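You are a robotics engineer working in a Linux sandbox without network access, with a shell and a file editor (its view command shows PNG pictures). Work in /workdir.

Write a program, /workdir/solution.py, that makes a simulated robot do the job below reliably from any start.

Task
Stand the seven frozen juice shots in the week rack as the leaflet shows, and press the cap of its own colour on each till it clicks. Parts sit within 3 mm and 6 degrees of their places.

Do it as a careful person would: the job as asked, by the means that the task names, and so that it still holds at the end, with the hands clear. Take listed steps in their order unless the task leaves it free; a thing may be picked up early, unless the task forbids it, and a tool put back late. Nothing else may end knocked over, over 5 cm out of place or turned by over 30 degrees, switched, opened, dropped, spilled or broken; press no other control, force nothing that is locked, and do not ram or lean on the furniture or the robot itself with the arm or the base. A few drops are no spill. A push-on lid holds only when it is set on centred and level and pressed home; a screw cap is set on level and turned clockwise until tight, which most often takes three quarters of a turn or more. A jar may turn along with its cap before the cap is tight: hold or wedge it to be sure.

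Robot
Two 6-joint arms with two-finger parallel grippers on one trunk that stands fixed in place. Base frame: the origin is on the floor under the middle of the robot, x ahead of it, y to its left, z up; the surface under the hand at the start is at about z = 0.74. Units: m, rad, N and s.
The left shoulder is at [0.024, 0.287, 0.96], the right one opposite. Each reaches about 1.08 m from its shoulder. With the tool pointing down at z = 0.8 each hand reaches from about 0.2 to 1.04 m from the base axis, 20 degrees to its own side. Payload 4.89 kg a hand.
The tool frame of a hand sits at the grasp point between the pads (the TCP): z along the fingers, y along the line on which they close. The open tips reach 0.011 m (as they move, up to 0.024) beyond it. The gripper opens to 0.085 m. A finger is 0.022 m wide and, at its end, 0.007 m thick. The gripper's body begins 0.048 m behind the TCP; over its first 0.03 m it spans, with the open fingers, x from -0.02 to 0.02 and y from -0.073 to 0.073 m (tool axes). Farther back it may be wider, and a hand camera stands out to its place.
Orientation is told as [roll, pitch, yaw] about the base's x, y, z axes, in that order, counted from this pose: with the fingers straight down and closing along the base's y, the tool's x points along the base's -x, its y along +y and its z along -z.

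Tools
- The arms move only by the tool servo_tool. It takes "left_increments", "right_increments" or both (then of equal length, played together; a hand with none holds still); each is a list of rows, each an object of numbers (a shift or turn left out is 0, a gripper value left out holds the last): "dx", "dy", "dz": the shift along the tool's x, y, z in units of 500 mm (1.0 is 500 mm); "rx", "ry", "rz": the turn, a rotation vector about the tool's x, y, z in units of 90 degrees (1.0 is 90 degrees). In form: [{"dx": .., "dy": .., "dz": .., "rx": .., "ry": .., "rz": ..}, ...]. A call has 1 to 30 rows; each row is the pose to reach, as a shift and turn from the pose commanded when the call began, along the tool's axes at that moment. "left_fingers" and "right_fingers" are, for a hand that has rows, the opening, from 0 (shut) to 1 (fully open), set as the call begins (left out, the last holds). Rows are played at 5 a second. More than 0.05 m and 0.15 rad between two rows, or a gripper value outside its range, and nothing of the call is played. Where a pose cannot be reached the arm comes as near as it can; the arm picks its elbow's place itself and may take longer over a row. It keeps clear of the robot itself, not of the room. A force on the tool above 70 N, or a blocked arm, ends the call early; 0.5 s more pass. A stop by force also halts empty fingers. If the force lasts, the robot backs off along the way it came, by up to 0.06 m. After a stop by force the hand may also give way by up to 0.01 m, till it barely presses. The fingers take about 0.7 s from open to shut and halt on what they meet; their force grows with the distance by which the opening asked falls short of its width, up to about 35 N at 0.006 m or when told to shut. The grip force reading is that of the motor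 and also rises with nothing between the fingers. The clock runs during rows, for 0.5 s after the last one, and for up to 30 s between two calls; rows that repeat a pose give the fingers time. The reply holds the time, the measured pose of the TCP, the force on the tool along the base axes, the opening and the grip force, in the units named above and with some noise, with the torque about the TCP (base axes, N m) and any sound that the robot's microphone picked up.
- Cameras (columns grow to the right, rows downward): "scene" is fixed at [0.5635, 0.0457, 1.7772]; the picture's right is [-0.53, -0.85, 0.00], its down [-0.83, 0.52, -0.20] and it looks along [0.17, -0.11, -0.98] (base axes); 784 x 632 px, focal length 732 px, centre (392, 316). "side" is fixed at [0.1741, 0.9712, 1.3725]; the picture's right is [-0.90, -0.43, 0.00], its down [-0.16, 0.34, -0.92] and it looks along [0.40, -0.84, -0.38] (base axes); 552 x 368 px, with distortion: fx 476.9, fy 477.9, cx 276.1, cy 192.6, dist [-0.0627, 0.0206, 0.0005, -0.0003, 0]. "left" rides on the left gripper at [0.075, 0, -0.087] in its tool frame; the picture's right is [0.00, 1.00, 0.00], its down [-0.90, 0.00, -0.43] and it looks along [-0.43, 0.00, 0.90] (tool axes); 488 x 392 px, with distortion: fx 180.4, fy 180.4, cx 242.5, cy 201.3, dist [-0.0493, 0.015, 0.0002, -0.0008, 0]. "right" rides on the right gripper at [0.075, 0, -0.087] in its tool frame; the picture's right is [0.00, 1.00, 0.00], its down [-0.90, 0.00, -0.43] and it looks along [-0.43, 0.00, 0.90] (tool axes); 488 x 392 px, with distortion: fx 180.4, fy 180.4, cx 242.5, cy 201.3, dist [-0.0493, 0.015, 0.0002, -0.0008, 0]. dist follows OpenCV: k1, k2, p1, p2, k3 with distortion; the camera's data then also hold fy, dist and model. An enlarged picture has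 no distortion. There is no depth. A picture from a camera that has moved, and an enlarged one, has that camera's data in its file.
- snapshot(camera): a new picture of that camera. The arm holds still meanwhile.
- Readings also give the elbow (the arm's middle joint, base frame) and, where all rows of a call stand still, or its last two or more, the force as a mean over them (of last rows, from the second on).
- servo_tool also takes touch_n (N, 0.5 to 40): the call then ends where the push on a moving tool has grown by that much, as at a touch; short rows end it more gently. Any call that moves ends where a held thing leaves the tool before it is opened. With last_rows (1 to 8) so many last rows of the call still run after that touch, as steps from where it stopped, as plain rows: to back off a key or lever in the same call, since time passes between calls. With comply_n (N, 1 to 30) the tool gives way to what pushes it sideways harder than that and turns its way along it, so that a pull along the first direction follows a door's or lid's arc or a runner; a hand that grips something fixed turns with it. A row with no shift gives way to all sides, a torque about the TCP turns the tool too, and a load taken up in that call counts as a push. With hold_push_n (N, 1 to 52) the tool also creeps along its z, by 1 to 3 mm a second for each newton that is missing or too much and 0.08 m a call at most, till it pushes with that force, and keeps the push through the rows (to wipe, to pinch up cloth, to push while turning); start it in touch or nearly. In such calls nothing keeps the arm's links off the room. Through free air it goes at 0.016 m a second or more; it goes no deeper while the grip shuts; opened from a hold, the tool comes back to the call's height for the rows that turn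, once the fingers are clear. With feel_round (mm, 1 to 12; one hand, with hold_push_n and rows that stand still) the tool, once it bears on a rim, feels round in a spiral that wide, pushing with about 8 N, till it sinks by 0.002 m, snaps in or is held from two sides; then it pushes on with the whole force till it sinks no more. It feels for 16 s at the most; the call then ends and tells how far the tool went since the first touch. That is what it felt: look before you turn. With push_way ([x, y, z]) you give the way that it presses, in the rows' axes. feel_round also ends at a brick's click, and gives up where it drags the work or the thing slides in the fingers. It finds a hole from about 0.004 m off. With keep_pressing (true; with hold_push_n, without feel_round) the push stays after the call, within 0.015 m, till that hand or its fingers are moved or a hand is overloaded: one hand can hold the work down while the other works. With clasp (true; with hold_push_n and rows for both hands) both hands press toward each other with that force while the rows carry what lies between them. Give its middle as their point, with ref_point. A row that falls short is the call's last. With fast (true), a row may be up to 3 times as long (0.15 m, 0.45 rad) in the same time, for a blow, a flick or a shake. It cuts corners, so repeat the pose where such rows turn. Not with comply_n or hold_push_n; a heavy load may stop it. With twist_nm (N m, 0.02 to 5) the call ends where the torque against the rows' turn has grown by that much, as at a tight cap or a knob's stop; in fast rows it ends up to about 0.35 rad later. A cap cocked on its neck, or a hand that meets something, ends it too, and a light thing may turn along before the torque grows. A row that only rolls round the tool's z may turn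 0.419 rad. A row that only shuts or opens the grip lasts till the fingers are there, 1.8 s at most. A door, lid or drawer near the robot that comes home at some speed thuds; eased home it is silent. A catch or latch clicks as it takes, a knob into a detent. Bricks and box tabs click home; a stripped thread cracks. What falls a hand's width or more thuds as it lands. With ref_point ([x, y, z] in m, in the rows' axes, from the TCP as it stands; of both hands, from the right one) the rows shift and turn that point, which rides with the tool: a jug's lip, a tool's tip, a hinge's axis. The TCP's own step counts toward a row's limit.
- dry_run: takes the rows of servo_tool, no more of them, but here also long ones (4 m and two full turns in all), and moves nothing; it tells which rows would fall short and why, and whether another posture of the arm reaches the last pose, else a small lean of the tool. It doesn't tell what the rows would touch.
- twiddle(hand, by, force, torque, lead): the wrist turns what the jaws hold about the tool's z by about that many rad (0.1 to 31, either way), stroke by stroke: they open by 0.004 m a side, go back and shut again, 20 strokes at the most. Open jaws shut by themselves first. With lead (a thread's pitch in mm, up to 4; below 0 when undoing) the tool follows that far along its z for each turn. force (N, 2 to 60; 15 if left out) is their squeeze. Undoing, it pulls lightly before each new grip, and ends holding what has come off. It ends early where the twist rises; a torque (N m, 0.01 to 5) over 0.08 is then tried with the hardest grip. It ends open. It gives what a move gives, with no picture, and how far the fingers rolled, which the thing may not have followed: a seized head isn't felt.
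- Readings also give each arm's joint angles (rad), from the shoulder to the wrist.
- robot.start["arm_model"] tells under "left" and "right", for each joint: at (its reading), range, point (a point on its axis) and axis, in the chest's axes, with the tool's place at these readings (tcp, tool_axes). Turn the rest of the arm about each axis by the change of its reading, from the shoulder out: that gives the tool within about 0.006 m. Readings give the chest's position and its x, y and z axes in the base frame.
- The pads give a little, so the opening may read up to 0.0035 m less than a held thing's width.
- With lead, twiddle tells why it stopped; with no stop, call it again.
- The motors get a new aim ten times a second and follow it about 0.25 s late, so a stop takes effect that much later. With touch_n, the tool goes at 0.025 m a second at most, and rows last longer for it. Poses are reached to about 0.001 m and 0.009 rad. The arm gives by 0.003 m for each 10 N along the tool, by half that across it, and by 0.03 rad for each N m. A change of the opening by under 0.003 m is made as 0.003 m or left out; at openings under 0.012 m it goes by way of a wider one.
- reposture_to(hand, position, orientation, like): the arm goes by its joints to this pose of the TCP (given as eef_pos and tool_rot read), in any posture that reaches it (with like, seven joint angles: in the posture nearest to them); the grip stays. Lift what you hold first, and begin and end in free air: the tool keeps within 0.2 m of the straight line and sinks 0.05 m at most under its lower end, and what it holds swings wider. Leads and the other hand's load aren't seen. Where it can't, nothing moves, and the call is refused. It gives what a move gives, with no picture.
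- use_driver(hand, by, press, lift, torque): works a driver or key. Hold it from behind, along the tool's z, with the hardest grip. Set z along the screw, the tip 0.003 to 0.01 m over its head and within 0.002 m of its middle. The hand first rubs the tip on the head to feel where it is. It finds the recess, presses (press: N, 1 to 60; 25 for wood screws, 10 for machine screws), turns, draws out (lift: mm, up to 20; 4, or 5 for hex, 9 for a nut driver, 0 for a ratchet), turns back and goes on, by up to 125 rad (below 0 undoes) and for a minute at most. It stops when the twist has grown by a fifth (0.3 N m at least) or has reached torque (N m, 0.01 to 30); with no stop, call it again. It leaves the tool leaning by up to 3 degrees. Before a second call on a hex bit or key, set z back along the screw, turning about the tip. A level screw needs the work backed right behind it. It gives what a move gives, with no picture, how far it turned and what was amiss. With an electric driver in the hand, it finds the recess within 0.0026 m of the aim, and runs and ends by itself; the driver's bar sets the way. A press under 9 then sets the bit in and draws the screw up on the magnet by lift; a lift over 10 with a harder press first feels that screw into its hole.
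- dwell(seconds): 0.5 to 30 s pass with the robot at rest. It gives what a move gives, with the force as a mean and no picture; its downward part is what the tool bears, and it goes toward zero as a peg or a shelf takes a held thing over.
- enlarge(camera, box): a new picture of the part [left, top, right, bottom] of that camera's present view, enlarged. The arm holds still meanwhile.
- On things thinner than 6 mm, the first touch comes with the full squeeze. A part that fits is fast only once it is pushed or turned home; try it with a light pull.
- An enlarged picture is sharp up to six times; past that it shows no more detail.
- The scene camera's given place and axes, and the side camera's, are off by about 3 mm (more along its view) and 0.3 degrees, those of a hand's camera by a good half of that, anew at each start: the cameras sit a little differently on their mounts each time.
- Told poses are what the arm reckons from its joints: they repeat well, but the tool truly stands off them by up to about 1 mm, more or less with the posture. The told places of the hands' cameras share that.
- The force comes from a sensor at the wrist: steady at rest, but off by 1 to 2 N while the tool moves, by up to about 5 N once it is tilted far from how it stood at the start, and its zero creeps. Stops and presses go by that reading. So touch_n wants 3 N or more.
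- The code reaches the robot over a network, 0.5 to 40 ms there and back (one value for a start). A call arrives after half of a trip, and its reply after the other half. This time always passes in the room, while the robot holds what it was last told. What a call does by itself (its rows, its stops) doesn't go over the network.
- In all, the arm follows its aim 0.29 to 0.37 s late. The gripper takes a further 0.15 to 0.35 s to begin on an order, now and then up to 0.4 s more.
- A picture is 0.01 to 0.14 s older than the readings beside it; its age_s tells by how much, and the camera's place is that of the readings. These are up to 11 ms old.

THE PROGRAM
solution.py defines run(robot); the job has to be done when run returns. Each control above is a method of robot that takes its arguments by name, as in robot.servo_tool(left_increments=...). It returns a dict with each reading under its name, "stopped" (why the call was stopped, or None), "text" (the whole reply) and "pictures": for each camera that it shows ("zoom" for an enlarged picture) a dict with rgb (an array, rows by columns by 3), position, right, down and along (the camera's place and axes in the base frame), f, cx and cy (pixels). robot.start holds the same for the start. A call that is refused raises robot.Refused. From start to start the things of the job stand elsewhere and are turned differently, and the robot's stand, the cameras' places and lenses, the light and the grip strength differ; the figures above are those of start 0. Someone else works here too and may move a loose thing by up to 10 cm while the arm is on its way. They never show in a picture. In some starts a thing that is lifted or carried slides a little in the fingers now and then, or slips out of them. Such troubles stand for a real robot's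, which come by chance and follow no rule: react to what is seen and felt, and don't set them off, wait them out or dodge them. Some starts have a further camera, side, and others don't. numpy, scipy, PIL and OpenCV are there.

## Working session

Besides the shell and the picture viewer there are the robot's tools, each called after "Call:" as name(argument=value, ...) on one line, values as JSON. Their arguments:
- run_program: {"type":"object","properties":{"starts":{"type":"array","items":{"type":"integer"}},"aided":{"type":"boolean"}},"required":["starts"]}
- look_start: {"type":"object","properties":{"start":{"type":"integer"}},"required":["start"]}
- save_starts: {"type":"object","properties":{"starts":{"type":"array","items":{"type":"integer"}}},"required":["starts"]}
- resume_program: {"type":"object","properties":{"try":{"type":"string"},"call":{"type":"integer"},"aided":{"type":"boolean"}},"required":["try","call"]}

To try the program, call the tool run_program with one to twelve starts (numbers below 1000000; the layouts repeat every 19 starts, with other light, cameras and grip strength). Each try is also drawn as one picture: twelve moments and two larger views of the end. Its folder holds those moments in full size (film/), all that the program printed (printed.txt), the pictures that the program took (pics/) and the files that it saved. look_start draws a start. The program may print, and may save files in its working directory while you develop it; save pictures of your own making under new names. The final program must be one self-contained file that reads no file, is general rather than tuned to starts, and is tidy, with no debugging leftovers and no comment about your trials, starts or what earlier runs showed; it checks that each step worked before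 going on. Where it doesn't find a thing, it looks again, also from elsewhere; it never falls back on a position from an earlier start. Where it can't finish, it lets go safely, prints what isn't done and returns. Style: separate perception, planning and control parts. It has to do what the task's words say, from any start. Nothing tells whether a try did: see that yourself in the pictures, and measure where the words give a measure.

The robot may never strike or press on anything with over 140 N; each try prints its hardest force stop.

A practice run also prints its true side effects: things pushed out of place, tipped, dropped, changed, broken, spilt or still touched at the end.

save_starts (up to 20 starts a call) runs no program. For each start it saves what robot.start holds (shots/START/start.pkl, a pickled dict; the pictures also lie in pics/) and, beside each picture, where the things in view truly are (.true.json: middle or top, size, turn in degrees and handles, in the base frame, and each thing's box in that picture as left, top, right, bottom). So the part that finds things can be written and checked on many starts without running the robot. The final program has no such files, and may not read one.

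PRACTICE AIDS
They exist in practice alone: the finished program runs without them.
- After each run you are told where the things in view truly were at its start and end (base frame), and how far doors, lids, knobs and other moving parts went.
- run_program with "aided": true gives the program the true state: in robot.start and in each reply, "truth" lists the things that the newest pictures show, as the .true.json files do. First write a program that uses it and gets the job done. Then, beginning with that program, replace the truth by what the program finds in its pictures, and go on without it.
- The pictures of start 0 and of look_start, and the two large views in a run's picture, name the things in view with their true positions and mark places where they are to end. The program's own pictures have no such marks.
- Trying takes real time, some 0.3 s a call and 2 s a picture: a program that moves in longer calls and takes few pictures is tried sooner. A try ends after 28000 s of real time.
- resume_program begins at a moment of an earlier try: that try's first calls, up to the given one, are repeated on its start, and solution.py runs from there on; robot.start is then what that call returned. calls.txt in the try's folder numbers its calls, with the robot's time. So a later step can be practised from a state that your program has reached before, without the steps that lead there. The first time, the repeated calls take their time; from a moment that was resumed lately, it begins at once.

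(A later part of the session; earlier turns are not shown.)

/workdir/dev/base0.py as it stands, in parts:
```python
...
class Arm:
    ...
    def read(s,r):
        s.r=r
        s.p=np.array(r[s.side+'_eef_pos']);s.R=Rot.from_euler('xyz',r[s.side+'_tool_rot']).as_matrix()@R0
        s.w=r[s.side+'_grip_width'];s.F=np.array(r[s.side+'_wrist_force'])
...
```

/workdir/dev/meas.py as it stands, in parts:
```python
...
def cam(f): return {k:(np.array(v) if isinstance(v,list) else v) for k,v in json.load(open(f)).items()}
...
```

View /workdir/v/a.png

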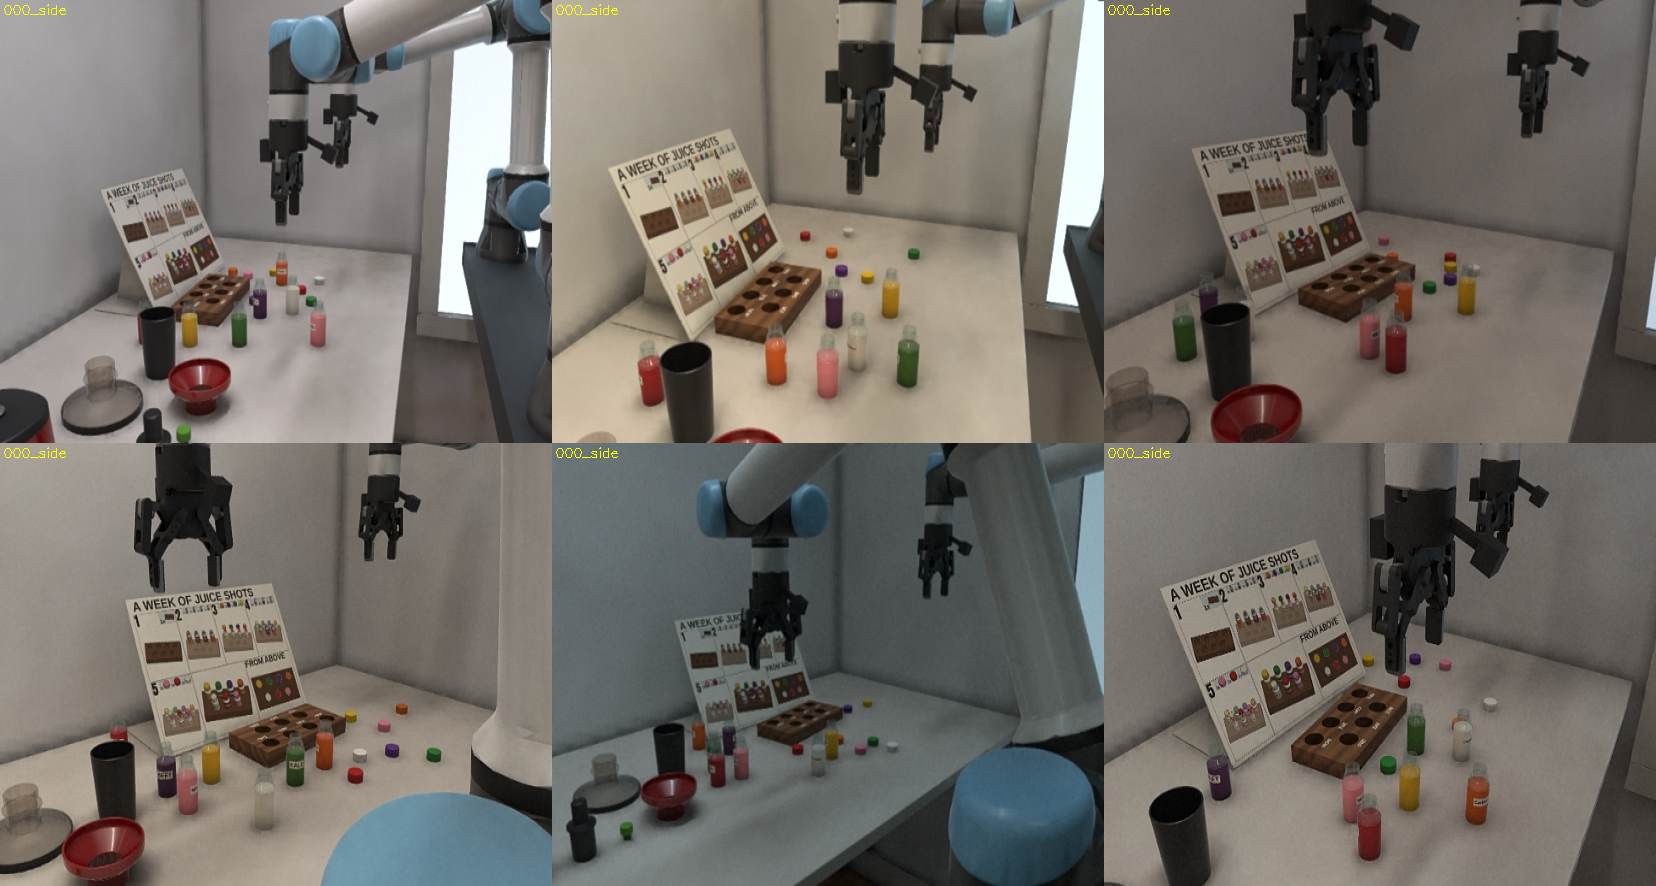

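```bash
cd /workdir; df -h . | tail -1; python3 - <<'EOF'
exec(open('dev/meas.py').read().split("c=cam('runs")[0])
for s,pts in [(3,[(610,1130-632),(612,1230-632)]),(5,[(645,520),(660,585)]),(13,[(638,585),(642,628)]),(2,[(1453-784,480),(1477-784,585)])]:
    c=cam(f'shots/{s}/pics/000_scene.json');print(s,[np.round(back(c,u,v,0.0)[:2],3).tolist() for u,v in pts])
EOF
cat > dev/p1_const.py <<'EOF'
"""Stand seven juice shots in the week rack as the leaflet shows and press their caps on.

The program has four parts: perception (pictures to places), planning (places to hand
poses), control (hand poses to robot calls) and the job, which ties them together.
Lengths are in metres, angles in radians and places in the robot's base frame.
"""
import itertools
import math
from dataclasses import dataclass, field, replace

import cv2
import numpy as np
from scipy import ndimage, optimize
from scipy.spatial.transform import Rotation

# ======================================================================================
# The things of the job
# ======================================================================================

TABLE = 0.74
UP = np.array([0.0, 0.0, 1.0])

BOTTLE, CAP = "bottle", "cap"
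RADIUS = {BOTTLE: 0.0175, CAP: 0.015}
HEIGHT = {BOTTLE: 0.082, CAP: 0.016}
BODY_TOP = 0.056            # where a bottle's shoulder begins
COLLAR_TOP, COLLAR_RADIUS = 0.069, 0.0145
NECK_RADIUS = 0.0117
CAP_SEAT = 0.069            # a closed cap's rim above its bottle's base

RACK_HALF = np.array([0.125, 0.064])
RACK_TOP = TABLE + 0.030
HOLE_FLOOR = TABLE + 0.008
HOLE_RADIUS = 0.0185
DAYS = ("MON", "TUE", "WED", "THU", "FRI", "SAT", "SUN")
HOLES = np.array([(-0.09, 0.035), (-0.03, 0.035), (0.03, 0.035), (0.09, 0.035),
                  (-0.06, -0.024), (0.0, -0.024), (0.06, -0.024)])
ROWS = ((0, 1, 2, 3), (4, 5, 6))    # the leaflet's order: a row's bottles, then its caps

LEAFLET_WIDTH, LEAFLET_LENGTH, LEAFLET_SLOPE = 0.418, 0.322, math.radians(66.5)
LEAFLET_DEPTH = 0.20        # with the stand behind it
CLUTTER_TOP = TABLE + 0.11


def wrap(angle):
    return (angle + np.pi) % (2 * np.pi) - np.pi


def heading(angle):
    """Level unit vector(s) at that angle from the base's x."""
    angle = np.asarray(angle, float)
    return np.stack([np.cos(angle), np.sin(angle), np.zeros_like(angle)], -1)


def unit(v):
    return v / np.maximum(np.linalg.norm(v, axis=-1, keepdims=True), 1e-12)


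@dataclass
class Frame:
    """A place and turn on the table: the rack's middle or the leaflet's lower edge."""
    x: float
    y: float
    yaw: float

    def to_base(self, local, z):
        local = np.asarray(local, float)
        return (np.array([self.x, self.y, 0.0]) + local[..., :1] * heading(self.yaw)
                + local[..., 1:2] * heading(self.yaw + np.pi / 2) + np.multiply.outer(z, UP))

    def to_local(self, points):
        d = np.asarray(points)[..., :2] - (self.x, self.y)
        c, s = math.cos(self.yaw), math.sin(self.yaw)
        return np.stack([c * d[..., 0] + s * d[..., 1], c * d[..., 1] - s * d[..., 0]], -1)


@dataclass
class Part:
    """A bottle or cap: the middle of its underside, and the way from there to its top."""
    kind: str
    colour: str
    base: np.ndarray
    axis: np.ndarray = field(default_factory=UP.copy)
    label: float = None     # the way that a bottle's label faces, once it is known

    @property
    def name(self):
        return f"{self.colour} {self.kind}"

    @property
    def middle(self):
        return self.base + self.axis * HEIGHT[self.kind] / 2
EOF
cat > dev/p3_plan.py <<'EOF'


# ======================================================================================
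# Planning
# ======================================================================================

HAND_DOWN = np.diag([-1.0, 1.0, -1.0])
FULL_OPENING = 0.085
TRAVEL_TIPS = CLUTTER_TOP + 0.012   # empty fingers travel this high
MIN_GAP, GOOD_GAP = 0.002, 0.02     # clearance that is needed, and that is liked
PICK_OPENING = {BOTTLE: 0.049, CAP: 0.046}
RELEASE_OPENING = {BOTTLE: 0.043, CAP: 0.038}
YAW_STEP = math.radians(5)
YAWS = np.arange(-36, 36) * YAW_STEP
TILTS = np.radians([0, 10, 18, 26, 34])


def tool_axes(yaw, tilt):
    """Axes of a hand that closes level, its fingers leaning by tilt toward heading yaw."""
    yaw, tilt = np.broadcast_arrays(yaw, tilt)
    ahead, left = heading(yaw), heading(yaw + np.pi / 2)
    along = np.sin(tilt)[..., None] * ahead - np.cos(tilt)[..., None] * UP
    return np.stack([np.cross(left, along), left, along], -1)


@dataclass
class Pose:
    """One hand pose, or many of them when the fields are arrays."""
    tcp: np.ndarray
    yaw: float
    tilt: float

    @property
    def axes(self):
        return tool_axes(self.yaw, self.tilt)

    def shifted(self, shift):
        return replace(self, tcp=self.tcp + shift)

    def at_height(self, z):
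        return self.shifted(np.multiply.outer(z - self.tcp[..., 2], UP))

    def to_base(self, points):
        return self.tcp[..., None, :] + np.einsum("...ij,nj->...ni", self.axes, points)


def finger_tip(opening):
    """How far the finger tips reach beyond the TCP: they move on an arc."""
    return math.sqrt(0.057 ** 2 - (opening / 2 - 0.005) ** 2) - 0.0325


def hand_balls(opening):
    """The hand as balls (x, y, z, radius) in its tool frame."""
    half, tip = opening / 2, finger_tip(opening)
    balls = [(0, 0, z, 0.041) for z in (-0.09, -0.13, -0.17, -0.21)]
    balls += [(0.081, 0, -0.111, 0.023), (0.05, 0, -0.13, 0.012), (-0.042, 0, -0.11, 0.026)]
    for side in (-1, 1):
        for x in (-0.0075, 0, 0.0075):
            balls.append((x, side * (half + 0.0035), tip - 0.0035, 0.0037))
        for x, back in itertools.product((-0.0045, 0.0045), (0.0125, 0.021, 0.030, 0.038)):
            balls.append((x, side * (half + 0.0072), tip - back, 0.0072))
        for x in (-0.007, 0.007):
            for share in np.linspace(0, 1, 5):
                y = half + 0.0265 + share * (0.046 + 0.45 * half - half - 0.0265)
                balls.append((x, side * y, tip - 0.049 - 0.042 * share, 0.008))
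            balls.append((x, side * (half + 0.016), tip - 0.049, 0.008))
            balls.append((1.5 * x, side * (half + 0.003), tip - 0.066, 0.010))
    return np.array(balls)


def part_balls(part):
    """A bottle or cap as balls in the base frame."""
    radius, height = RADIUS[part.kind], HEIGHT[part.kind]
    across = unit(np.cross(part.axis, (0.0, 1.0, 0.0) if abs(part.axis[1]) < 0.9 else UP))
    turn = np.arange(10)[:, None] * np.pi / 5
    ring = np.cos(turn) * across + np.sin(turn) * np.cross(part.axis, across)
    levels = np.linspace(0.005, height - 0.005, 5 if part.kind == BOTTLE else 1)
    points = np.vstack([part.base + z * part.axis + (radius - 0.004) * ring for z in levels])
    return np.column_stack([points, np.full(len(points), 0.005)])


class Reach:
    """What one arm can reach in the posture that it starts in, from the arm's model."""

    def __init__(self, model, chest):
        points, axes = np.array(model["point"]) + chest, np.array(model["axis"])
        tcp, across = np.array(model["tcp"]) + chest, axes[1]
        self.base = np.append(points[0, :2], points[1, 2])
        self.offset = (points[5] - self.base) @ across
        self.hand_length = abs((tcp - points[5]) @ axes[6])
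        self.wrist_length = abs((tcp - points[5]) @ axes[5])
        self.links = [np.linalg.norm(np.cross(points[j] - points[i], across))
                      for i, j in ((1, 3), (3, 4))]

    def bearing(self, point):
        d = point - self.base
        return np.arctan2(d[..., 1], d[..., 0])

    def unwound(self, pose):
        """The pose with its yaw counted so that the wrist stays within its stops."""
        bearing = self.bearing(pose.tcp)
        return replace(pose, yaw=bearing + wrap(pose.yaw - bearing))

    def solve(self, pose):
        """Whether the poses are reached, and the wrist and forearm there as balls."""
        axes = pose.axes
        wrist = pose.tcp - self.hand_length * axes[..., 2]
        distance = np.linalg.norm((wrist - self.base)[..., :2], axis=-1)
        swing = self.bearing(wrist) - np.arcsin(np.clip(self.offset / distance, -1, 1))
        ahead, across = heading(swing), heading(swing + np.pi / 2)
        link = unit(np.cross(axes[..., 2], across))
        knuckle = wrist - self.wrist_length * link
        forearm_end = knuckle - self.offset * across
        span = forearm_end - self.base
        stretch = np.linalg.norm(span, axis=-1)
        roll = np.arccos(np.clip(-(axes[..., 0] * link).sum(-1), -1, 1))
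        reached = ((stretch < sum(self.links) - 0.012) & ((span * ahead).sum(-1) > 0.1)
                   & (stretch > 0.2) & (roll < math.radians(163))
                   & (np.abs(pose.yaw - swing) < math.radians(170)))
        upper, lower = self.links
        cosine = (upper ** 2 + stretch ** 2 - lower ** 2) / (2 * upper * stretch)
        rise = np.arctan2(span[..., 2], (span * ahead).sum(-1)) + np.arccos(np.clip(cosine, -1, 1))
        elbow = self.base + upper * (np.cos(rise)[..., None] * ahead + np.sin(rise)[..., None] * UP)
        points = np.stack([wrist, knuckle, forearm_end, (forearm_end + elbow) / 2, elbow], -2)
        return reached, points, np.array([0.062, 0.065, 0.06, 0.05, 0.075])


def prism_gap(outside, top, z):
    """Distance to an upright prism, given the level distance to its outline."""
    above = z - top
    return np.hypot(np.maximum(outside, 0), np.maximum(above, 0)) \
        + np.minimum(np.maximum(outside, above), 0)


def box_outside(local, half):
    over = np.abs(local) - half
    return np.linalg.norm(np.maximum(over, 0), axis=-1) + np.minimum(over.max(-1), 0)


class Room:
    """Everything that the robot has to stay clear of."""

    def __init__(self, rack, leaflet, clutter, parts, side_limits):
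        self.rack, self.leaflet, self.clutter = rack, leaflet, clutter
        self.parts, self.side_limits = parts, side_limits

    def without(self, *parts):
        others = [p for p in self.parts if all(p is not q for q in parts)]
        return Room(self.rack, self.leaflet, self.clutter, others, self.side_limits)

    def gap(self, points):
        """Distance from each point to the nearest obstacle other than the table top."""
        y, z = points[..., 1], points[..., 2]
        gap = np.minimum(y - self.side_limits[0], self.side_limits[1] - y)
        gap = np.minimum(gap, self._leaflet_gap(points))
        low = z < CLUTTER_TOP + 0.09
        gap[low] = np.minimum(gap[low], self._table_things_gap(points[low]))
        return gap

    def _leaflet_gap(self, points):
        local, z = self.leaflet.to_local(points), points[..., 2] - TABLE
        sine, cosine = math.sin(LEAFLET_SLOPE), math.cos(LEAFLET_SLOPE)
        front = np.maximum(z * cosine - local[..., 1] * sine, z - LEAFLET_LENGTH * sine)
        board = prism_gap(np.abs(local[..., 0]) - LEAFLET_WIDTH / 2, 0.0, front)
        return np.minimum(board - 0.005, LEAFLET_DEPTH - local[..., 1])

    def _table_things_gap(self, points):
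        z = points[:, 2]
        gap = prism_gap(box_outside(self.rack.to_local(points), RACK_HALF), RACK_TOP, z)
        gap = np.minimum(gap, prism_gap(self.clutter.distance(points), CLUTTER_TOP, z))
        for part in self.parts:
            d = points - part.base
            along = d @ part.axis
            out = np.sqrt(np.maximum((d * d).sum(-1) - along ** 2, 0))
            pieces = ((RADIUS[CAP], HEIGHT[CAP]),) if part.kind == CAP else (
                (RADIUS[BOTTLE], COLLAR_TOP - 0.004), (NECK_RADIUS + 0.001, HEIGHT[BOTTLE]))
            for radius, top in pieces:
                gap = np.minimum(gap, prism_gap(out - radius, top / 2, np.abs(along - top / 2)))
        return gap

    def clearance(self, reach, pose, balls):
        """Clearance of hand and arm at the poses; minus infinity where they are not reached."""
        reached, arm, arm_radii = reach.solve(pose)
        points = np.concatenate([pose.to_base(balls[:, :3]), arm], -2)
        radii = np.concatenate([balls[:, 3], arm_radii])
        reached = reached & ((points[..., 2] - radii).min(-1) > TABLE + 0.001)
        clearance = np.full(np.shape(reached), -np.inf)
        clearance[reached] = (self.gap(points[reached]) - radii).min(-1)
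        return clearance


@dataclass
class Grip:
    """How the pads hold an upright part: the hand's tilt, and how high they take it."""
    kind: str
    tilt: float
    height: float

    def pose(self, base, yaw):
        reach = finger_tip(2 * RADIUS[self.kind]) - (0.009 if self.kind == BOTTLE else 0.006)
        tcp = base + self.height * UP - reach * tool_axes(yaw, self.tilt)[..., 2]
        return Pose(tcp, yaw, self.tilt)


def grips(kind):
    """The grips for a kind of part, each with a cost: upright and deep ones are best."""
    for tilt in TILTS:
        if kind == CAP:
            yield Grip(kind, tilt, 0.0092 + 0.006 * math.sin(tilt)), 2.0 * tilt
        else:
            for height, cost in ((0.049, 0.0), (0.054, 0.15), (0.058, 0.5)):
                yield Grip(kind, tilt, height), 1.0 * tilt + cost


def hover(pose, opening):
    """The pose raised till the finger tips are at travelling height."""
    tips = finger_tip(opening) * np.cos(pose.tilt) + 0.011 * np.abs(np.sin(pose.tilt))
    return pose.at_height(np.maximum(pose.tcp[..., 2], TRAVEL_TIPS + tips))


def station_cost(room, reach, pose, opening, lift):
    """Cost of working at each pose and rising from it; infinite where that cannot be done."""
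    pose = reach.unwound(pose)
    balls = hand_balls(opening)
    gap = room.clearance(reach, pose, balls)
    top = pose.at_height(np.maximum(hover(pose, opening).tcp[..., 2], pose.tcp[..., 2] + lift))
    gap = np.minimum(gap, room.clearance(reach, top, balls))
    tight = np.clip(1 - gap / GOOD_GAP, 0, 1)
    cost = 1.5 * tight ** 2 + 0.1 * (pose.yaw - reach.bearing(pose.tcp)) ** 2
    return np.where(gap >= MIN_GAP, cost, np.inf)


@dataclass
class Hop:
    """One pick and place: which hand, how it grips, and its yaw at both ends."""
    side: str
    grip: Grip
    pick_yaw: float
    place_yaw: float
    cost: float


def plan_hop(room, reaches, part, goal, turn=None, slack=0.0):
    """The best way to bring an upright part's base to goal, or None.

    turn is the angle by which the part has to turn on the way (None: any will do).
    With slack, a hop may miss that angle, at a cost of slack for each radian.
    """
    best = None
    place_yaws = YAWS + (turn or 0.0)
    miss = np.abs(wrap(YAWS[None, :] - YAWS[:, None]))
    if turn is None:
        pairing = 0.05 * miss
    else:
        pairing = slack * miss if slack else np.where(miss < 1e-6, 0.0, np.inf)
    for (side, reach), (grip, cost) in itertools.product(reaches.items(), grips(part.kind)):
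        if best and cost >= best.cost:
            continue
        pick = station_cost(room, reach, grip.pose(part.base, YAWS),
                            PICK_OPENING[part.kind], CLUTTER_TOP - part.base[2])
        if np.isinf(pick).all():
            continue
        place = station_cost(room, reach, grip.pose(goal, place_yaws),
                             RELEASE_OPENING[part.kind], CLUTTER_TOP - goal[2])
        total = cost + pick[:, None] + place[None, :] + pairing
        i, j = np.unravel_index(np.argmin(total), total.shape)
        if total[i, j] < (best.cost if best else np.inf):
            best = Hop(side, grip, YAWS[i], place_yaws[j], total[i, j])
    return best


def free_spots(room, near):
    """Free places on the table that both hands reach, the roomiest and nearest first."""
    x, y = np.meshgrid(np.arange(0.46, 0.74, 0.02), np.arange(-0.2, 0.21, 0.02))
    spots = np.column_stack([x.ravel(), y.ravel(), np.full(x.size, TABLE)])
    gap = room.gap(spots + 0.01 * UP)
    merit = np.minimum(gap, 0.085) - 0.1 * np.linalg.norm(spots - near, axis=1)
    return [spots[i] for i in np.argsort(-merit) if gap[i] > 0.045]


def blend(start, end, share):
    """Poses on the straight way from start to end."""
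    share = np.asarray(share, float)
    return Pose(start.tcp + share[..., None] * (end.tcp - start.tcp),
                start.yaw + share * (end.yaw - start.yaw),
                start.tilt + share * (end.tilt - start.tilt))


def plan_route(room, reach, start, end, balls, margin=0.008):
    """Way points from start to end that keep clear of the room, or None."""
    def gap(pose):
        return room.clearance(reach, blend(pose, pose, [0.0]), balls)[0]

    def is_clear(a, b):
        steps = max(np.linalg.norm(b.tcp - a.tcp) / 0.015, abs(b.yaw - a.yaw) / 0.1, 2)
        return room.clearance(reach, blend(a, b, np.linspace(0, 1, int(steps) + 2))[1:-1]
                              if False else blend(a, b, np.linspace(0, 1, int(steps) + 2)[1:-1]),
                              balls).min() >= margin

    margin = min(margin, max(gap(start), 0.0) - 0.001, gap(end) - 0.001)
    if is_clear(start, end):
        return [end]

    def drawn_in(pose, by):
        return pose.shifted(-by * heading(reach.bearing(pose.tcp)))

    for out, back in sorted(itertools.product((0.0, 0.06, 0.12, 0.2, 0.3), repeat=2), key=sum):
        first, second = drawn_in(start, out), drawn_in(end, back)
        for middle in ([], [replace(first, yaw=end.yaw, tilt=end.tilt)],
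                       [replace(second, yaw=start.yaw, tilt=start.tilt)]):
            route = [start, first, *middle, second, end]
            if all(is_clear(a, b) for a, b in zip(route, route[1:])):
                return route[1:]
    return None
EOF
python3 - <<'EOF'
s=open('/workdir/dev/p3_plan.py').read()
s=s.replace('''        return room.clearance(reach, blend(a, b, np.linspace(0, 1, int(steps) + 2))[1:-1]
                              if False else blend(a, b, np.linspace(0, 1, int(steps) + 2)[1:-1]),
                              balls).min() >= margin
''','''        between = blend(a, b, np.linspace(0, 1, int(steps) + 2)[1:-1])
        return room.clearance(reach, between, balls).min() >= margin
''')
open('/workdir/dev/p3_plan.py','w').write(s)
EOF
cat > dev/p4_ctrl.py <<'EOF'


# ======================================================================================
# Control
# ======================================================================================

ROW_SHIFT, ROW_TURN, MAX_ROWS = 0.045, 0.135, 30


class Hand:
    """One arm with its gripper: moves it through poses and keeps its last readings."""

    def __init__(self, robot, side):
        self.robot, self.side = robot, side
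        self.reach = Reach(robot.start["arm_model"][side], np.array(robot.start["chest position"]))
        self._read(robot.start)
        self._trust_readings()

    def _read(self, reply):
        side = self.side
        self.tcp = np.array(reply[f"{side}_eef_pos"])
        self.axes = Rotation.from_euler("xyz", reply[f"{side}_tool_rot"]).as_matrix() @ HAND_DOWN
        self.opening = reply[f"{side}_grip_width"]
        self.force = np.array(reply[f"{side}_wrist_force"])
        self.stopped = reply["stopped"]
        self.sounds = " ".join(line for line in reply["text"].splitlines() if "heard" in line)

    def _trust_readings(self):
        """Take the measured pose as the commanded one."""
        left, along = self.axes[:, 1], self.axes[:, 2]
        yaw = math.atan2(-left[0], left[1])
        tilt = math.atan2(along @ heading(yaw), -along[2])
        self.pose = self.reach.unwound(Pose(self.tcp.copy(), yaw, tilt))
        self._aim_axes = self.axes.copy()

    def _play(self, poses, opening=None, **options):
        """One servo call through the poses. Tells whether it ran to its end."""
        rows = []
        for pose in poses:
            shift = self._aim_axes.T @ (pose.tcp - self.pose.tcp) / 0.5
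            turn = Rotation.from_matrix(self._aim_axes.T @ pose.axes).as_rotvec() / (np.pi / 2)
            rows.append(dict(zip(("dx", "dy", "dz", "rx", "ry", "rz"),
                                 map(float, (*shift, *turn)))))
        options[f"{self.side}_increments"] = rows
        if opening is not None:
            options[f"{self.side}_fingers"] = float(opening / FULL_OPENING)
        self._read(self.robot.servo_tool(**options))
        self.pose, self._aim_axes = poses[-1], poses[-1].axes
        if self.stopped or "hold_push_n" in options:
            self._trust_readings()
        return not self.stopped

    def move(self, route, opening=None, pace=1.0, **options):
        """Go through the way points, starting and stopping softly."""
        poses, start = [], self.pose
        for end in route:
            turn = abs(end.yaw - start.yaw) + abs(end.tilt - start.tilt)
            length = max(np.linalg.norm(end.tcp - start.tcp) / ROW_SHIFT, turn / ROW_TURN) / pace
            if length > 1e-3:
                steps = np.ones(math.ceil(length) + (length > 1))
                steps[[0, -1]] = 0.5
                poses += [blend(start, end, share) for share in np.cumsum(steps) / steps.sum()]
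            start = end
        poses = poses or [start]
        calls = math.ceil(len(poses) / MAX_ROWS)
        size = math.ceil(len(poses) / calls)
        return all(self._play(poses[i:i + size], opening, **options)
                   for i in range(0, len(poses), size))

    def shift(self, by, **options):
        return self.move([self.pose.shifted(by)], **options)

    def lower_to(self, z, touch=4.0):
        """Go straight down gently. Tells whether it got there without touching anything."""
        rows = max(1, math.ceil((self.pose.tcp[2] - z) / 0.004))
        end = self.pose.at_height(z)
        shares = np.linspace(0, 1, min(rows, MAX_ROWS) + 1)[1:]
        return self._play([blend(self.pose, end, share) for share in shares], touch_n=touch)

    def set_fingers(self, opening):
        self._play([self.pose] * 4, opening)

    def feel_for_hole(self, push):
        """Press down and circle on a rim till the held part sinks in."""
        way = (self._aim_axes.T @ -UP).tolist()
        self._play([self.pose] * 3, hold_push_n=push, feel_round=4, push_way=way)
EOF
```

```text
/dev/vda        252G  1.5G   80G   2% /
3 [[0.223, -0.694], [-0.052, -0.688]]
5 [[0.189, -0.634], [0.032, -0.634]]
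13 [[0.302, -0.584], [0.212, -0.583]]
2 [[0.206, -0.597], [-0.06, -0.596]]
```

```bash
cd /workdir; python3 - <<'EOF'
s=open('dev/p3_plan.py').read()
s=s.replace('''TILTS = np.radians([0, 10, 18, 26, 34])
''','''TILTS = np.radians([0, 10, 18, 26, 34])
PARK = np.array([0.36, 0.39, 0.95])  # a resting left hand; the right one rests opposite
PARKED_RADIUS = 0.09
''')
s=s.replace('''                      for i, j in ((1, 3), (3, 4))]
''','''                      for i, j in ((1, 3), (3, 4))]
        self.park = Pose(PARK * (1, np.sign(self.base[1]), 1), 0.0, 0.0)
''')
s=s.replace('''        clearance[reached] = (self.gap(points[reached]) - radii).min(-1)
''','''        points = points[reached]
        other_hand = np.linalg.norm(points[..., :2] - reach.park.tcp[:2] * (1, -1), axis=-1)
        gap = np.minimum(self.gap(points), other_hand - PARKED_RADIUS)
        clearance[reached] = (gap - radii).min(-1)
''')
open('dev/p3_plan.py','w').write(s)
EOF
cat > dev/aided_job.py <<'EOF'

import pickle, time
NAMES={'yellow':'ginger','green':'kale','purple':'beet','orange':'carrot','white':'coconut','red':'berry','pink':'melon'}
ORDER=list(NAMES)
def tname(kind,c): return f'{NAMES[c]} shot bottle' if kind==BOTTLE else f'{c} bottle cap'
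class Clutter:
    def __init__(s,circles): s.c=circles
    def distance(s,p):
        d=np.full(len(p),1.0)
        for x,y,r in s.c: d=np.minimum(d,np.hypot(p[:,0]-x,p[:,1]-y)-r)
        return d
class Job:
    def __init__(s,robot):
        s.robot=robot;s.hands={k:Hand(robot,k) for k in ('left','right')};s.reaches={k:h.reach for k,h in s.hands.items()}
        s.T={t['name']:t for t in robot.start['truth']};s.log=[];s.limits=None;s.t0=time.time()
        s.mount={}
        for k,h in s.hands.items():
            p=robot.start['pictures'][k]
            s.mount[k]=(h.axes.T@(p['position']-h.tcp),h.axes.T@np.array([p['right'],p['down'],p['along']]).T,p)
    def rec(s,tag,r,hand=None,**kw):
        new={t['name']:t for t in r['truth']}
        for n,t in new.items():
            if n in s.T and np.linalg.norm(np.subtract(t['centre'],s.T[n]['centre']))>0.004 and n!=getattr(s,'cur',None): print('   MOVED',n,s.T[n]['centre'],'->',t['centre'],t['tilt'],'at',tag)
        s.T.update(new)
        p=dict(list(r['pictures'].values())[0]);p['rgb']=cv2.imencode('.png',p['rgb'])[1]
        s.log.append(dict(tag=tag,pic=p,truth=dict(s.T),seen=list(new),hand=hand and dict(side=hand.side,tcp=hand.tcp.copy(),axes=hand.axes.copy(),opening=hand.opening),**kw))
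    def zoom(s,tag,hand,pt,rad,**kw):
        o,A,p=s.mount[hand.side];d=(hand.axes@A).T@(pt-hand.tcp-hand.axes@o)
        u=p['cx']+p['f']*d[0]/d[2];v=p['cy']+p['f']*d[1]/d[2];h=max(p['f']*rad/d[2],33)
        s.rec(tag,s.robot.enlarge(camera=hand.side,box=[int(max(0,u-1.245*h)),int(max(0,v-h)),int(min(488,u+1.245*h)),int(min(392,v+h))]),hand,**kw)
    def rack(s):
        t=s.T['week rack'];return Frame(t['centre'][0],t['centre'][1],math.radians(t['yaw']))
    def part(s,kind,c):
        t=s.T[tname(kind,c)]
        return Part(kind,c,np.array([*t['centre'][:2],t['foot_top_z'][0]]),label=math.radians(t['yaw']-90) if kind==BOTTLE else None)
    def build(s):
        s.parts={(k,c):s.part(k,c) for k in (BOTTLE,CAP) for c in ORDER if tname(k,c) in s.T}
        if 'hopper' in s.T:
            hx,hy=s.T['hopper']['centre'][:2]
        else:
            hx,hy=np.array(s.T['pulp cup']['centre'][:2])+(-0.075,0.072)
        lf=Frame(hx+0.254,hy-0.46,-np.pi/2)
        s.room=Room(s.rack(),lf,Clutter([(hx,hy,0.055),(hx+0.075,hy-0.072,0.037),(hx+0.12,hy+0.04,0.07)]),list(s.parts.values()),(hy-1.02,hy+0.22))
    def survey(s):
        s.rec('survey',s.robot.snapshot(camera='scene'));s.build()
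    def go(s,hand,end,opening=None,balls=None,pace=1.0,room=None):
        end=hand.reach.unwound(end)
        if balls is None: balls=hand_balls(opening or hand.opening)
        route=plan_route(room or s.room,hand.reach,hand.pose,end,balls)
        if route is None: print('   NO ROUTE');raise RuntimeError
        if len(route)>1: print('   detour',len(route))
        ok=hand.move(route,opening,pace)
        if not ok: print('   STOP',hand.stopped)
        return ok
    def park(s,hand):
        s.go(hand,hand.reach.park)
    def inhand(s,hand,part,tag):
        t=s.T[tname(part.kind,part.colour)]
        print('   ',tag,'in hand',np.round(1000*hand.axes.T@(np.array(t['centre'])-hand.tcp),1),'tilt',t['tilt'],'yaw',round(math.degrees(wrap(math.radians(t['yaw'])-hand.pose.yaw))),'w',hand.opening)
    def hop(s,part,hop,goal,hole):
        hand=s.hands[hop.side];op=PICK_OPENING[part.kind];s.cur=None
        print(f'  {part.name} {hop.side} tilt {math.degrees(hop.grip.tilt):.0f} h {hop.grip.height:.3f} yaw {math.degrees(hop.pick_yaw):.0f}->{math.degrees(wrap(hop.place_yaw)):.0f} cost {hop.cost:.2f} hole {hole} t={time.time()-s.t0:.0f}')
        pose=hand.reach.unwound(hop.grip.pose(part.base,hop.pick_yaw))
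        s.go(hand,hover(pose,op),op)
        s.zoom('pick',hand,part.middle,0.055,part=(part.kind,part.colour))
        now=s.part(part.kind,part.colour)
        if np.linalg.norm(now.base-part.base)>0.004 or tname(part.kind,part.colour) not in s.log[-1]['seen']: s.park(hand);return False
        s.cur=tname(part.kind,part.colour)
        if not hand.lower_to(pose.tcp[2]): print('   touch on the way down',hand.tcp,pose.tcp)
        hand.set_fingers(0.0)
        if abs(hand.opening-2*RADIUS[part.kind])>0.003:
            print('   MISSED',hand.opening);hand.set_fingers(op);hand.move([hover(pose,op)]);s.park(hand);return False
        carry=CLUTTER_TOP
        balls=hand_balls(hand.opening);pb=part_balls(part);pb[:,:3]=(pb[:,:3]-hand.tcp)@hand.axes;balls=np.vstack([balls,pb])
        room=s.room.without(part)
        ok=hand.shift((carry-part.base[2])*UP,pace=0.6)
        if not ok: print('   STOP lift',hand.stopped,hand.sounds,hand.tcp)
        end=hand.reach.unwound(hop.grip.pose(goal,hop.place_yaw))
        ok=ok and s.go(hand,end.shifted((carry-goal[2])*UP),balls=balls,pace=0.7,room=room)
        if not ok or hand.opening<0.02:
            print('   LOST',hand.tcp,hand.opening,hand.sounds);s.cur=None
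            s.rec('lost',s.robot.snapshot(camera=hand.side),hand);s.robot.dwell(seconds=2);s.rec('lost',s.robot.snapshot(camera=hand.side),hand)
            hand.set_fingers(op);hand.move([hover(hand.pose,op)]);s.park(hand);return False
        mid=hand.tcp-0.03*UP
        s.zoom('held',hand,(goal+0.02*UP+mid)/2,0.085,part=(part.kind,part.colour),hole=hole);s.inhand(hand,part,'over')
        t=s.T[s.cur];base=np.array(t['centre'])-HEIGHT[part.kind]/2*UP
        if hole is not None:
            new=s.rack().to_base(HOLES[hole],goal[2]) if part.kind==BOTTLE else s.part(BOTTLE,part.colour).base+CAP_SEAT*UP
            if np.linalg.norm(new-goal)>0.01: print('   GOAL MOVED',new-goal)
            goal=new
        d=goal-base
        z=hand.tcp[2]+d[2]
        clear={BOTTLE:0.022,CAP:0.013}[part.kind] if hole is not None else 0
        hand.shift(d*(1,1,0));hand.shift((d[2]+clear+0.012)*UP,pace=0.5)
        if hand.opening<0.02: print('   LOST late',hand.tcp)
        if hole is not None: s.zoom('near',hand,goal+(0.035 if part.kind==BOTTLE else 0.0)*UP,0.06,part=(part.kind,part.colour),hole=hole);s.inhand(hand,part,'near')
        hand.lower_to(z-0.005,5.0)
        if hand.tcp[2]>z+0.004:
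            print('   rim',round(hand.tcp[2]-z,4));hand.lower_to(z-0.005,8.0)
        if hand.tcp[2]>z+0.004:
            print('   rim2',round(hand.tcp[2]-z,4));hand.feel_for_hole(8)
        msg=f'   down {1000*(hand.tcp[2]-z):.1f}'
        if part.kind==CAP and hole is not None:
            p0=hand.tcp.copy()
            for depth in (0.011,0.004,0.004):
                hand.shift(-depth*UP,pace=0.06)
                msg+=f' | F {hand.force} d {np.round(1000*(hand.tcp-p0),1)} {hand.sounds}'
                if hand.sounds:break
            hand.move([hand.pose.at_height(hand.tcp[2])],pace=0.2)
        print(msg)
        hand.set_fingers(RELEASE_OPENING[part.kind])
        hand.move([hover(hand.pose,hand.opening)],pace=0.6)
        s.zoom('after',hand,goal+(0.045 if part.kind==BOTTLE else -0.01)*UP,0.06,part=(part.kind,part.colour),hole=hole)
        t=s.T[s.cur];print('    result',np.round(1000*(np.array(t['centre'])-HEIGHT[part.kind]/2*UP-goal),1),'tilt',t['tilt'],'yaw',t['yaw'],'rack',s.T['week rack']['centre'],s.T['week rack']['yaw'])
        s.park(hand)
        return True
    def bring(s,kind,hole):
        c=ORDER[hole]
        for attempt in range(4):
            s.cur=None;s.survey()
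            if (kind,c) not in s.parts: print('  not seen',kind,c);return False
            part=s.parts[kind,c];room=s.room.without(part)
            if s.T[tname(kind,c)]['tilt']>10: print('  FALLEN',s.T[tname(kind,c)]);return False
            goal=room.rack.to_base(HOLES[hole],HOLE_FLOOR+(CAP_SEAT if kind==CAP else 0))
            turn=wrap(room.rack.yaw-np.pi/2-part.label) if kind==BOTTLE else None
            hop=plan_hop(room,s.reaches,part,goal,turn)
            if hop and (hop.cost<2.5 or attempt):
                if s.hop(part,hop,goal,hole): return True
                continue
            print('  staging; direct cost',hop and hop.cost)
            spot=free_spots(room,(part.base+goal)/2)[0]
            hop=plan_hop(room,s.reaches,part,spot,turn,slack=0.5)
            if hop is None: print('  NO PLAN',part);return False
            s.hop(part,hop,spot,None)
        return False
    def do(s):
        for h in s.hands.values():
            h.move([h.reach.park.at_height(h.pose.tcp[2]),h.reach.park])
            s.zoom('fingers',h,h.tcp,0.055)
            s.rec('parkview',s.robot.snapshot(camera=h.side),h)
        for row in ROWS:
            done=[h for h in row if s.bring(BOTTLE,h)]
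            for h in done: s.bring(CAP,h)
        s.survey()
def run(robot):
    job=Job(robot)
    try: job.do()
    finally:
        pickle.dump(job.log,open('log.pkl','wb'))
        print('.'*1500)
EOF
cat dev/p1_const.py dev/p3_plan.py dev/p4_ctrl.py dev/aided_job.py > solution.py
cat > dev/plan_test.py <<'EOF'
import sys,glob,json,pickle,time
exec(open('solution.py').read())
class Rb: pass
for i in range(19):
    rb=Rb();rb.start=pickle.load(open(f'shots/{i}/start.pkl','rb'))
    rb.start['truth']=[t for f in glob.glob(f'shots/{i}/pics/*.true.json') for t in json.load(open(f))['things']]
    j=Job(rb);j.build();out=[];t0=time.time()
    for row in ROWS:
        for kind in (BOTTLE,CAP):
            for hole in row:
                part=j.parts[kind,ORDER[hole]];room=j.room.without(part)
                goal=room.rack.to_base(HOLES[hole],HOLE_FLOOR+(CAP_SEAT if kind==CAP else 0))
                turn=wrap(room.rack.yaw-np.pi/2-part.label) if kind==BOTTLE else None
                hop=plan_hop(room,j.reaches,part,goal,turn);o=''
                if not hop or hop.cost>2.5:
                    spot=free_spots(room,(part.base+goal)/2)[0]
                    h1=plan_hop(room,j.reaches,part,spot,turn,slack=0.5)
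                    if not h1: out.append(f'NOPLAN({part.name})');part.base=goal;continue
                    part.base=spot
                    if turn is not None: turn=wrap(turn-(h1.place_yaw-h1.pick_yaw))
                    o=f'[{h1.side[0]}{math.degrees(h1.grip.tilt):.0f}:{h1.cost:.1f}]'
                    hop=plan_hop(room,j.reaches,part,goal,turn)
                out.append(o+(f'{hop.side[0]}{math.degrees(hop.grip.tilt):.0f}:{hop.cost:.1f}' if hop else 'NONE'));part.base=goal
    print(i,' '.join(out),f'{time.time()-t0:.0f}s')
EOF
python3 dev/plan_test.py
```

```text
0 l10:0.2 r10:0.2 [l0:0.2]r0:0.1 r0:0.3 r10:1.1 r10:1.1 r0:0.7 r0:0.7 r0:0.4 r18:0.6 l34:1.2 r0:0.7 r0:0.7 r0:0.7 2s
1 l0:0.2 l0:0.1 r10:0.6 r0:0.1 l10:1.1 l0:0.8 r10:1.1 r0:0.7 r10:0.5 l0:1.1 l10:0.8 l0:0.7 r0:0.7 r0:0.7 2s
2 l0:0.4 l0:0.3 l10:0.7 r0:0.4 r10:1.1 l0:0.7 r0:0.7 r0:0.7 l0:0.1 r10:0.5 r10:0.5 r0:0.7 r0:0.7 r0:0.7 2s
3 r18:0.8 r10:0.2 r10:0.7 r10:0.5 l10:1.1 r10:1.1 r0:0.7 r0:0.7 l10:0.5 l10:0.9 r10:0.4 r0:0.7 r0:0.7 r0:0.7 2s
4 l0:0.3 l10:0.5 l10:0.4 [l0:0.4]r0:0.0 r18:1.4 r10:1.1 l10:1.1 r10:1.1 l0:0.1 r0:0.8 NOPLAN(pink bottle) l0:0.7 r0:0.7 r0:0.7 2s
5 l0:0.4 r0:0.4 r0:0.2 r0:0.1 r0:0.7 r0:0.7 r0:0.7 r0:0.7 l0:0.2 l0:1.4 r0:1.0 r0:0.7 r0:0.7 r0:0.7 2s
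6 r18:0.7 [l0:0.3]r18:0.4 r34:1.2 [l18:0.7]r10:0.3 r18:1.4 r10:1.1 r10:1.1 r10:1.1 r0:0.2 [l0:0.3]r18:0.5 r18:1.7 r0:0.7 r0:0.7 r0:0.7 4s
7 r0:0.2 l0:0.3 l0:0.0 r0:0.2 r0:0.7 r0:0.8 r0:0.7 r0:0.9 r0:0.0 l0:0.7 l10:0.6 r0:0.7 l0:0.7 r0:0.7 2s
8 l0:0.1 r0:0.2 r0:0.4 r18:0.4 r0:0.7 r0:0.7 r0:0.8 r0:0.7 l0:0.2 r0:0.8 l26:0.9 r0:0.7 r0:0.7 r0:0.7 3s
9 l0:0.5 l10:0.3 r10:0.5 r0:0.2 r10:1.1 l0:0.7 r0:0.7 r0:0.7 r10:0.3 l10:0.7 l10:0.7 r0:0.7 r0:0.7 r0:0.7 2s
10 r0:0.2 r0:0.5 r0:0.2 r10:0.2 r0:0.8 r0:0.7 r0:0.7 r0:0.7 l0:0.1 l10:1.0 r10:0.6 r0:0.7 r0:0.7 r0:0.7 3s
11 l10:0.7 l10:0.3 [l26:0.8]r10:0.2 r0:0.4 l10:1.1 r10:1.1 r10:1.1 r0:0.7 l0:0.1 r10:0.8 r18:0.5 l0:0.7 r0:0.7 r10:1.1 3s
12 l0:0.3 l10:0.4 r18:0.7 r0:0.1 r18:1.4 r10:1.1 l10:1.1 r10:1.1 r0:0.0 l10:1.0 l18:0.9 l0:0.7 r0:0.7 r0:0.8 2s
13 l0:0.2 r0:0.3 l10:0.6 r0:0.1 r0:0.9 r0:0.7 r0:0.7 r0:0.8 l0:0.0 r0:1.2 r18:0.5 r0:0.7 r0:0.7 r0:0.7 2s
14 l0:0.1 l0:0.3 l0:0.3 l10:0.3 r0:0.7 r0:0.7 r0:0.7 r0:0.7 l0:0.2 r10:0.4 l18:0.9 r0:0.7 r0:0.7 r0:0.7 2s
15 l0:0.0 r0:0.3 l0:0.2 l0:0.0 r0:0.7 r0:0.7 r0:0.7 r0:0.7 l10:0.4 l10:0.8 l0:1.0 r0:0.7 l0:0.7 r0:0.7 2s
16 l0:0.5 l10:0.6 l10:0.9 r0:0.2 r18:1.4 r10:1.1 r0:0.7 r0:0.7 l0:0.6 l18:1.2 l18:0.7 r0:0.7 r0:0.8 r0:0.8 3s
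17 l0:0.5 r10:0.4 l10:0.3 r0:0.0 l0:0.7 r0:0.7 r0:0.7 r0:0.8 r0:0.0 l0:1.2 r0:1.0 r0:0.7 l0:0.7 r0:0.7 3s
18 l0:0.2 r0:0.3 [l10:0.6]r0:0.0 r10:0.2 r10:1.1 r0:0.7 l0:0.7 r0:0.7 r0:0.5 l10:0.7 l10:0.9 r0:0.7 r0:0.7 r0:0.7 3s
```

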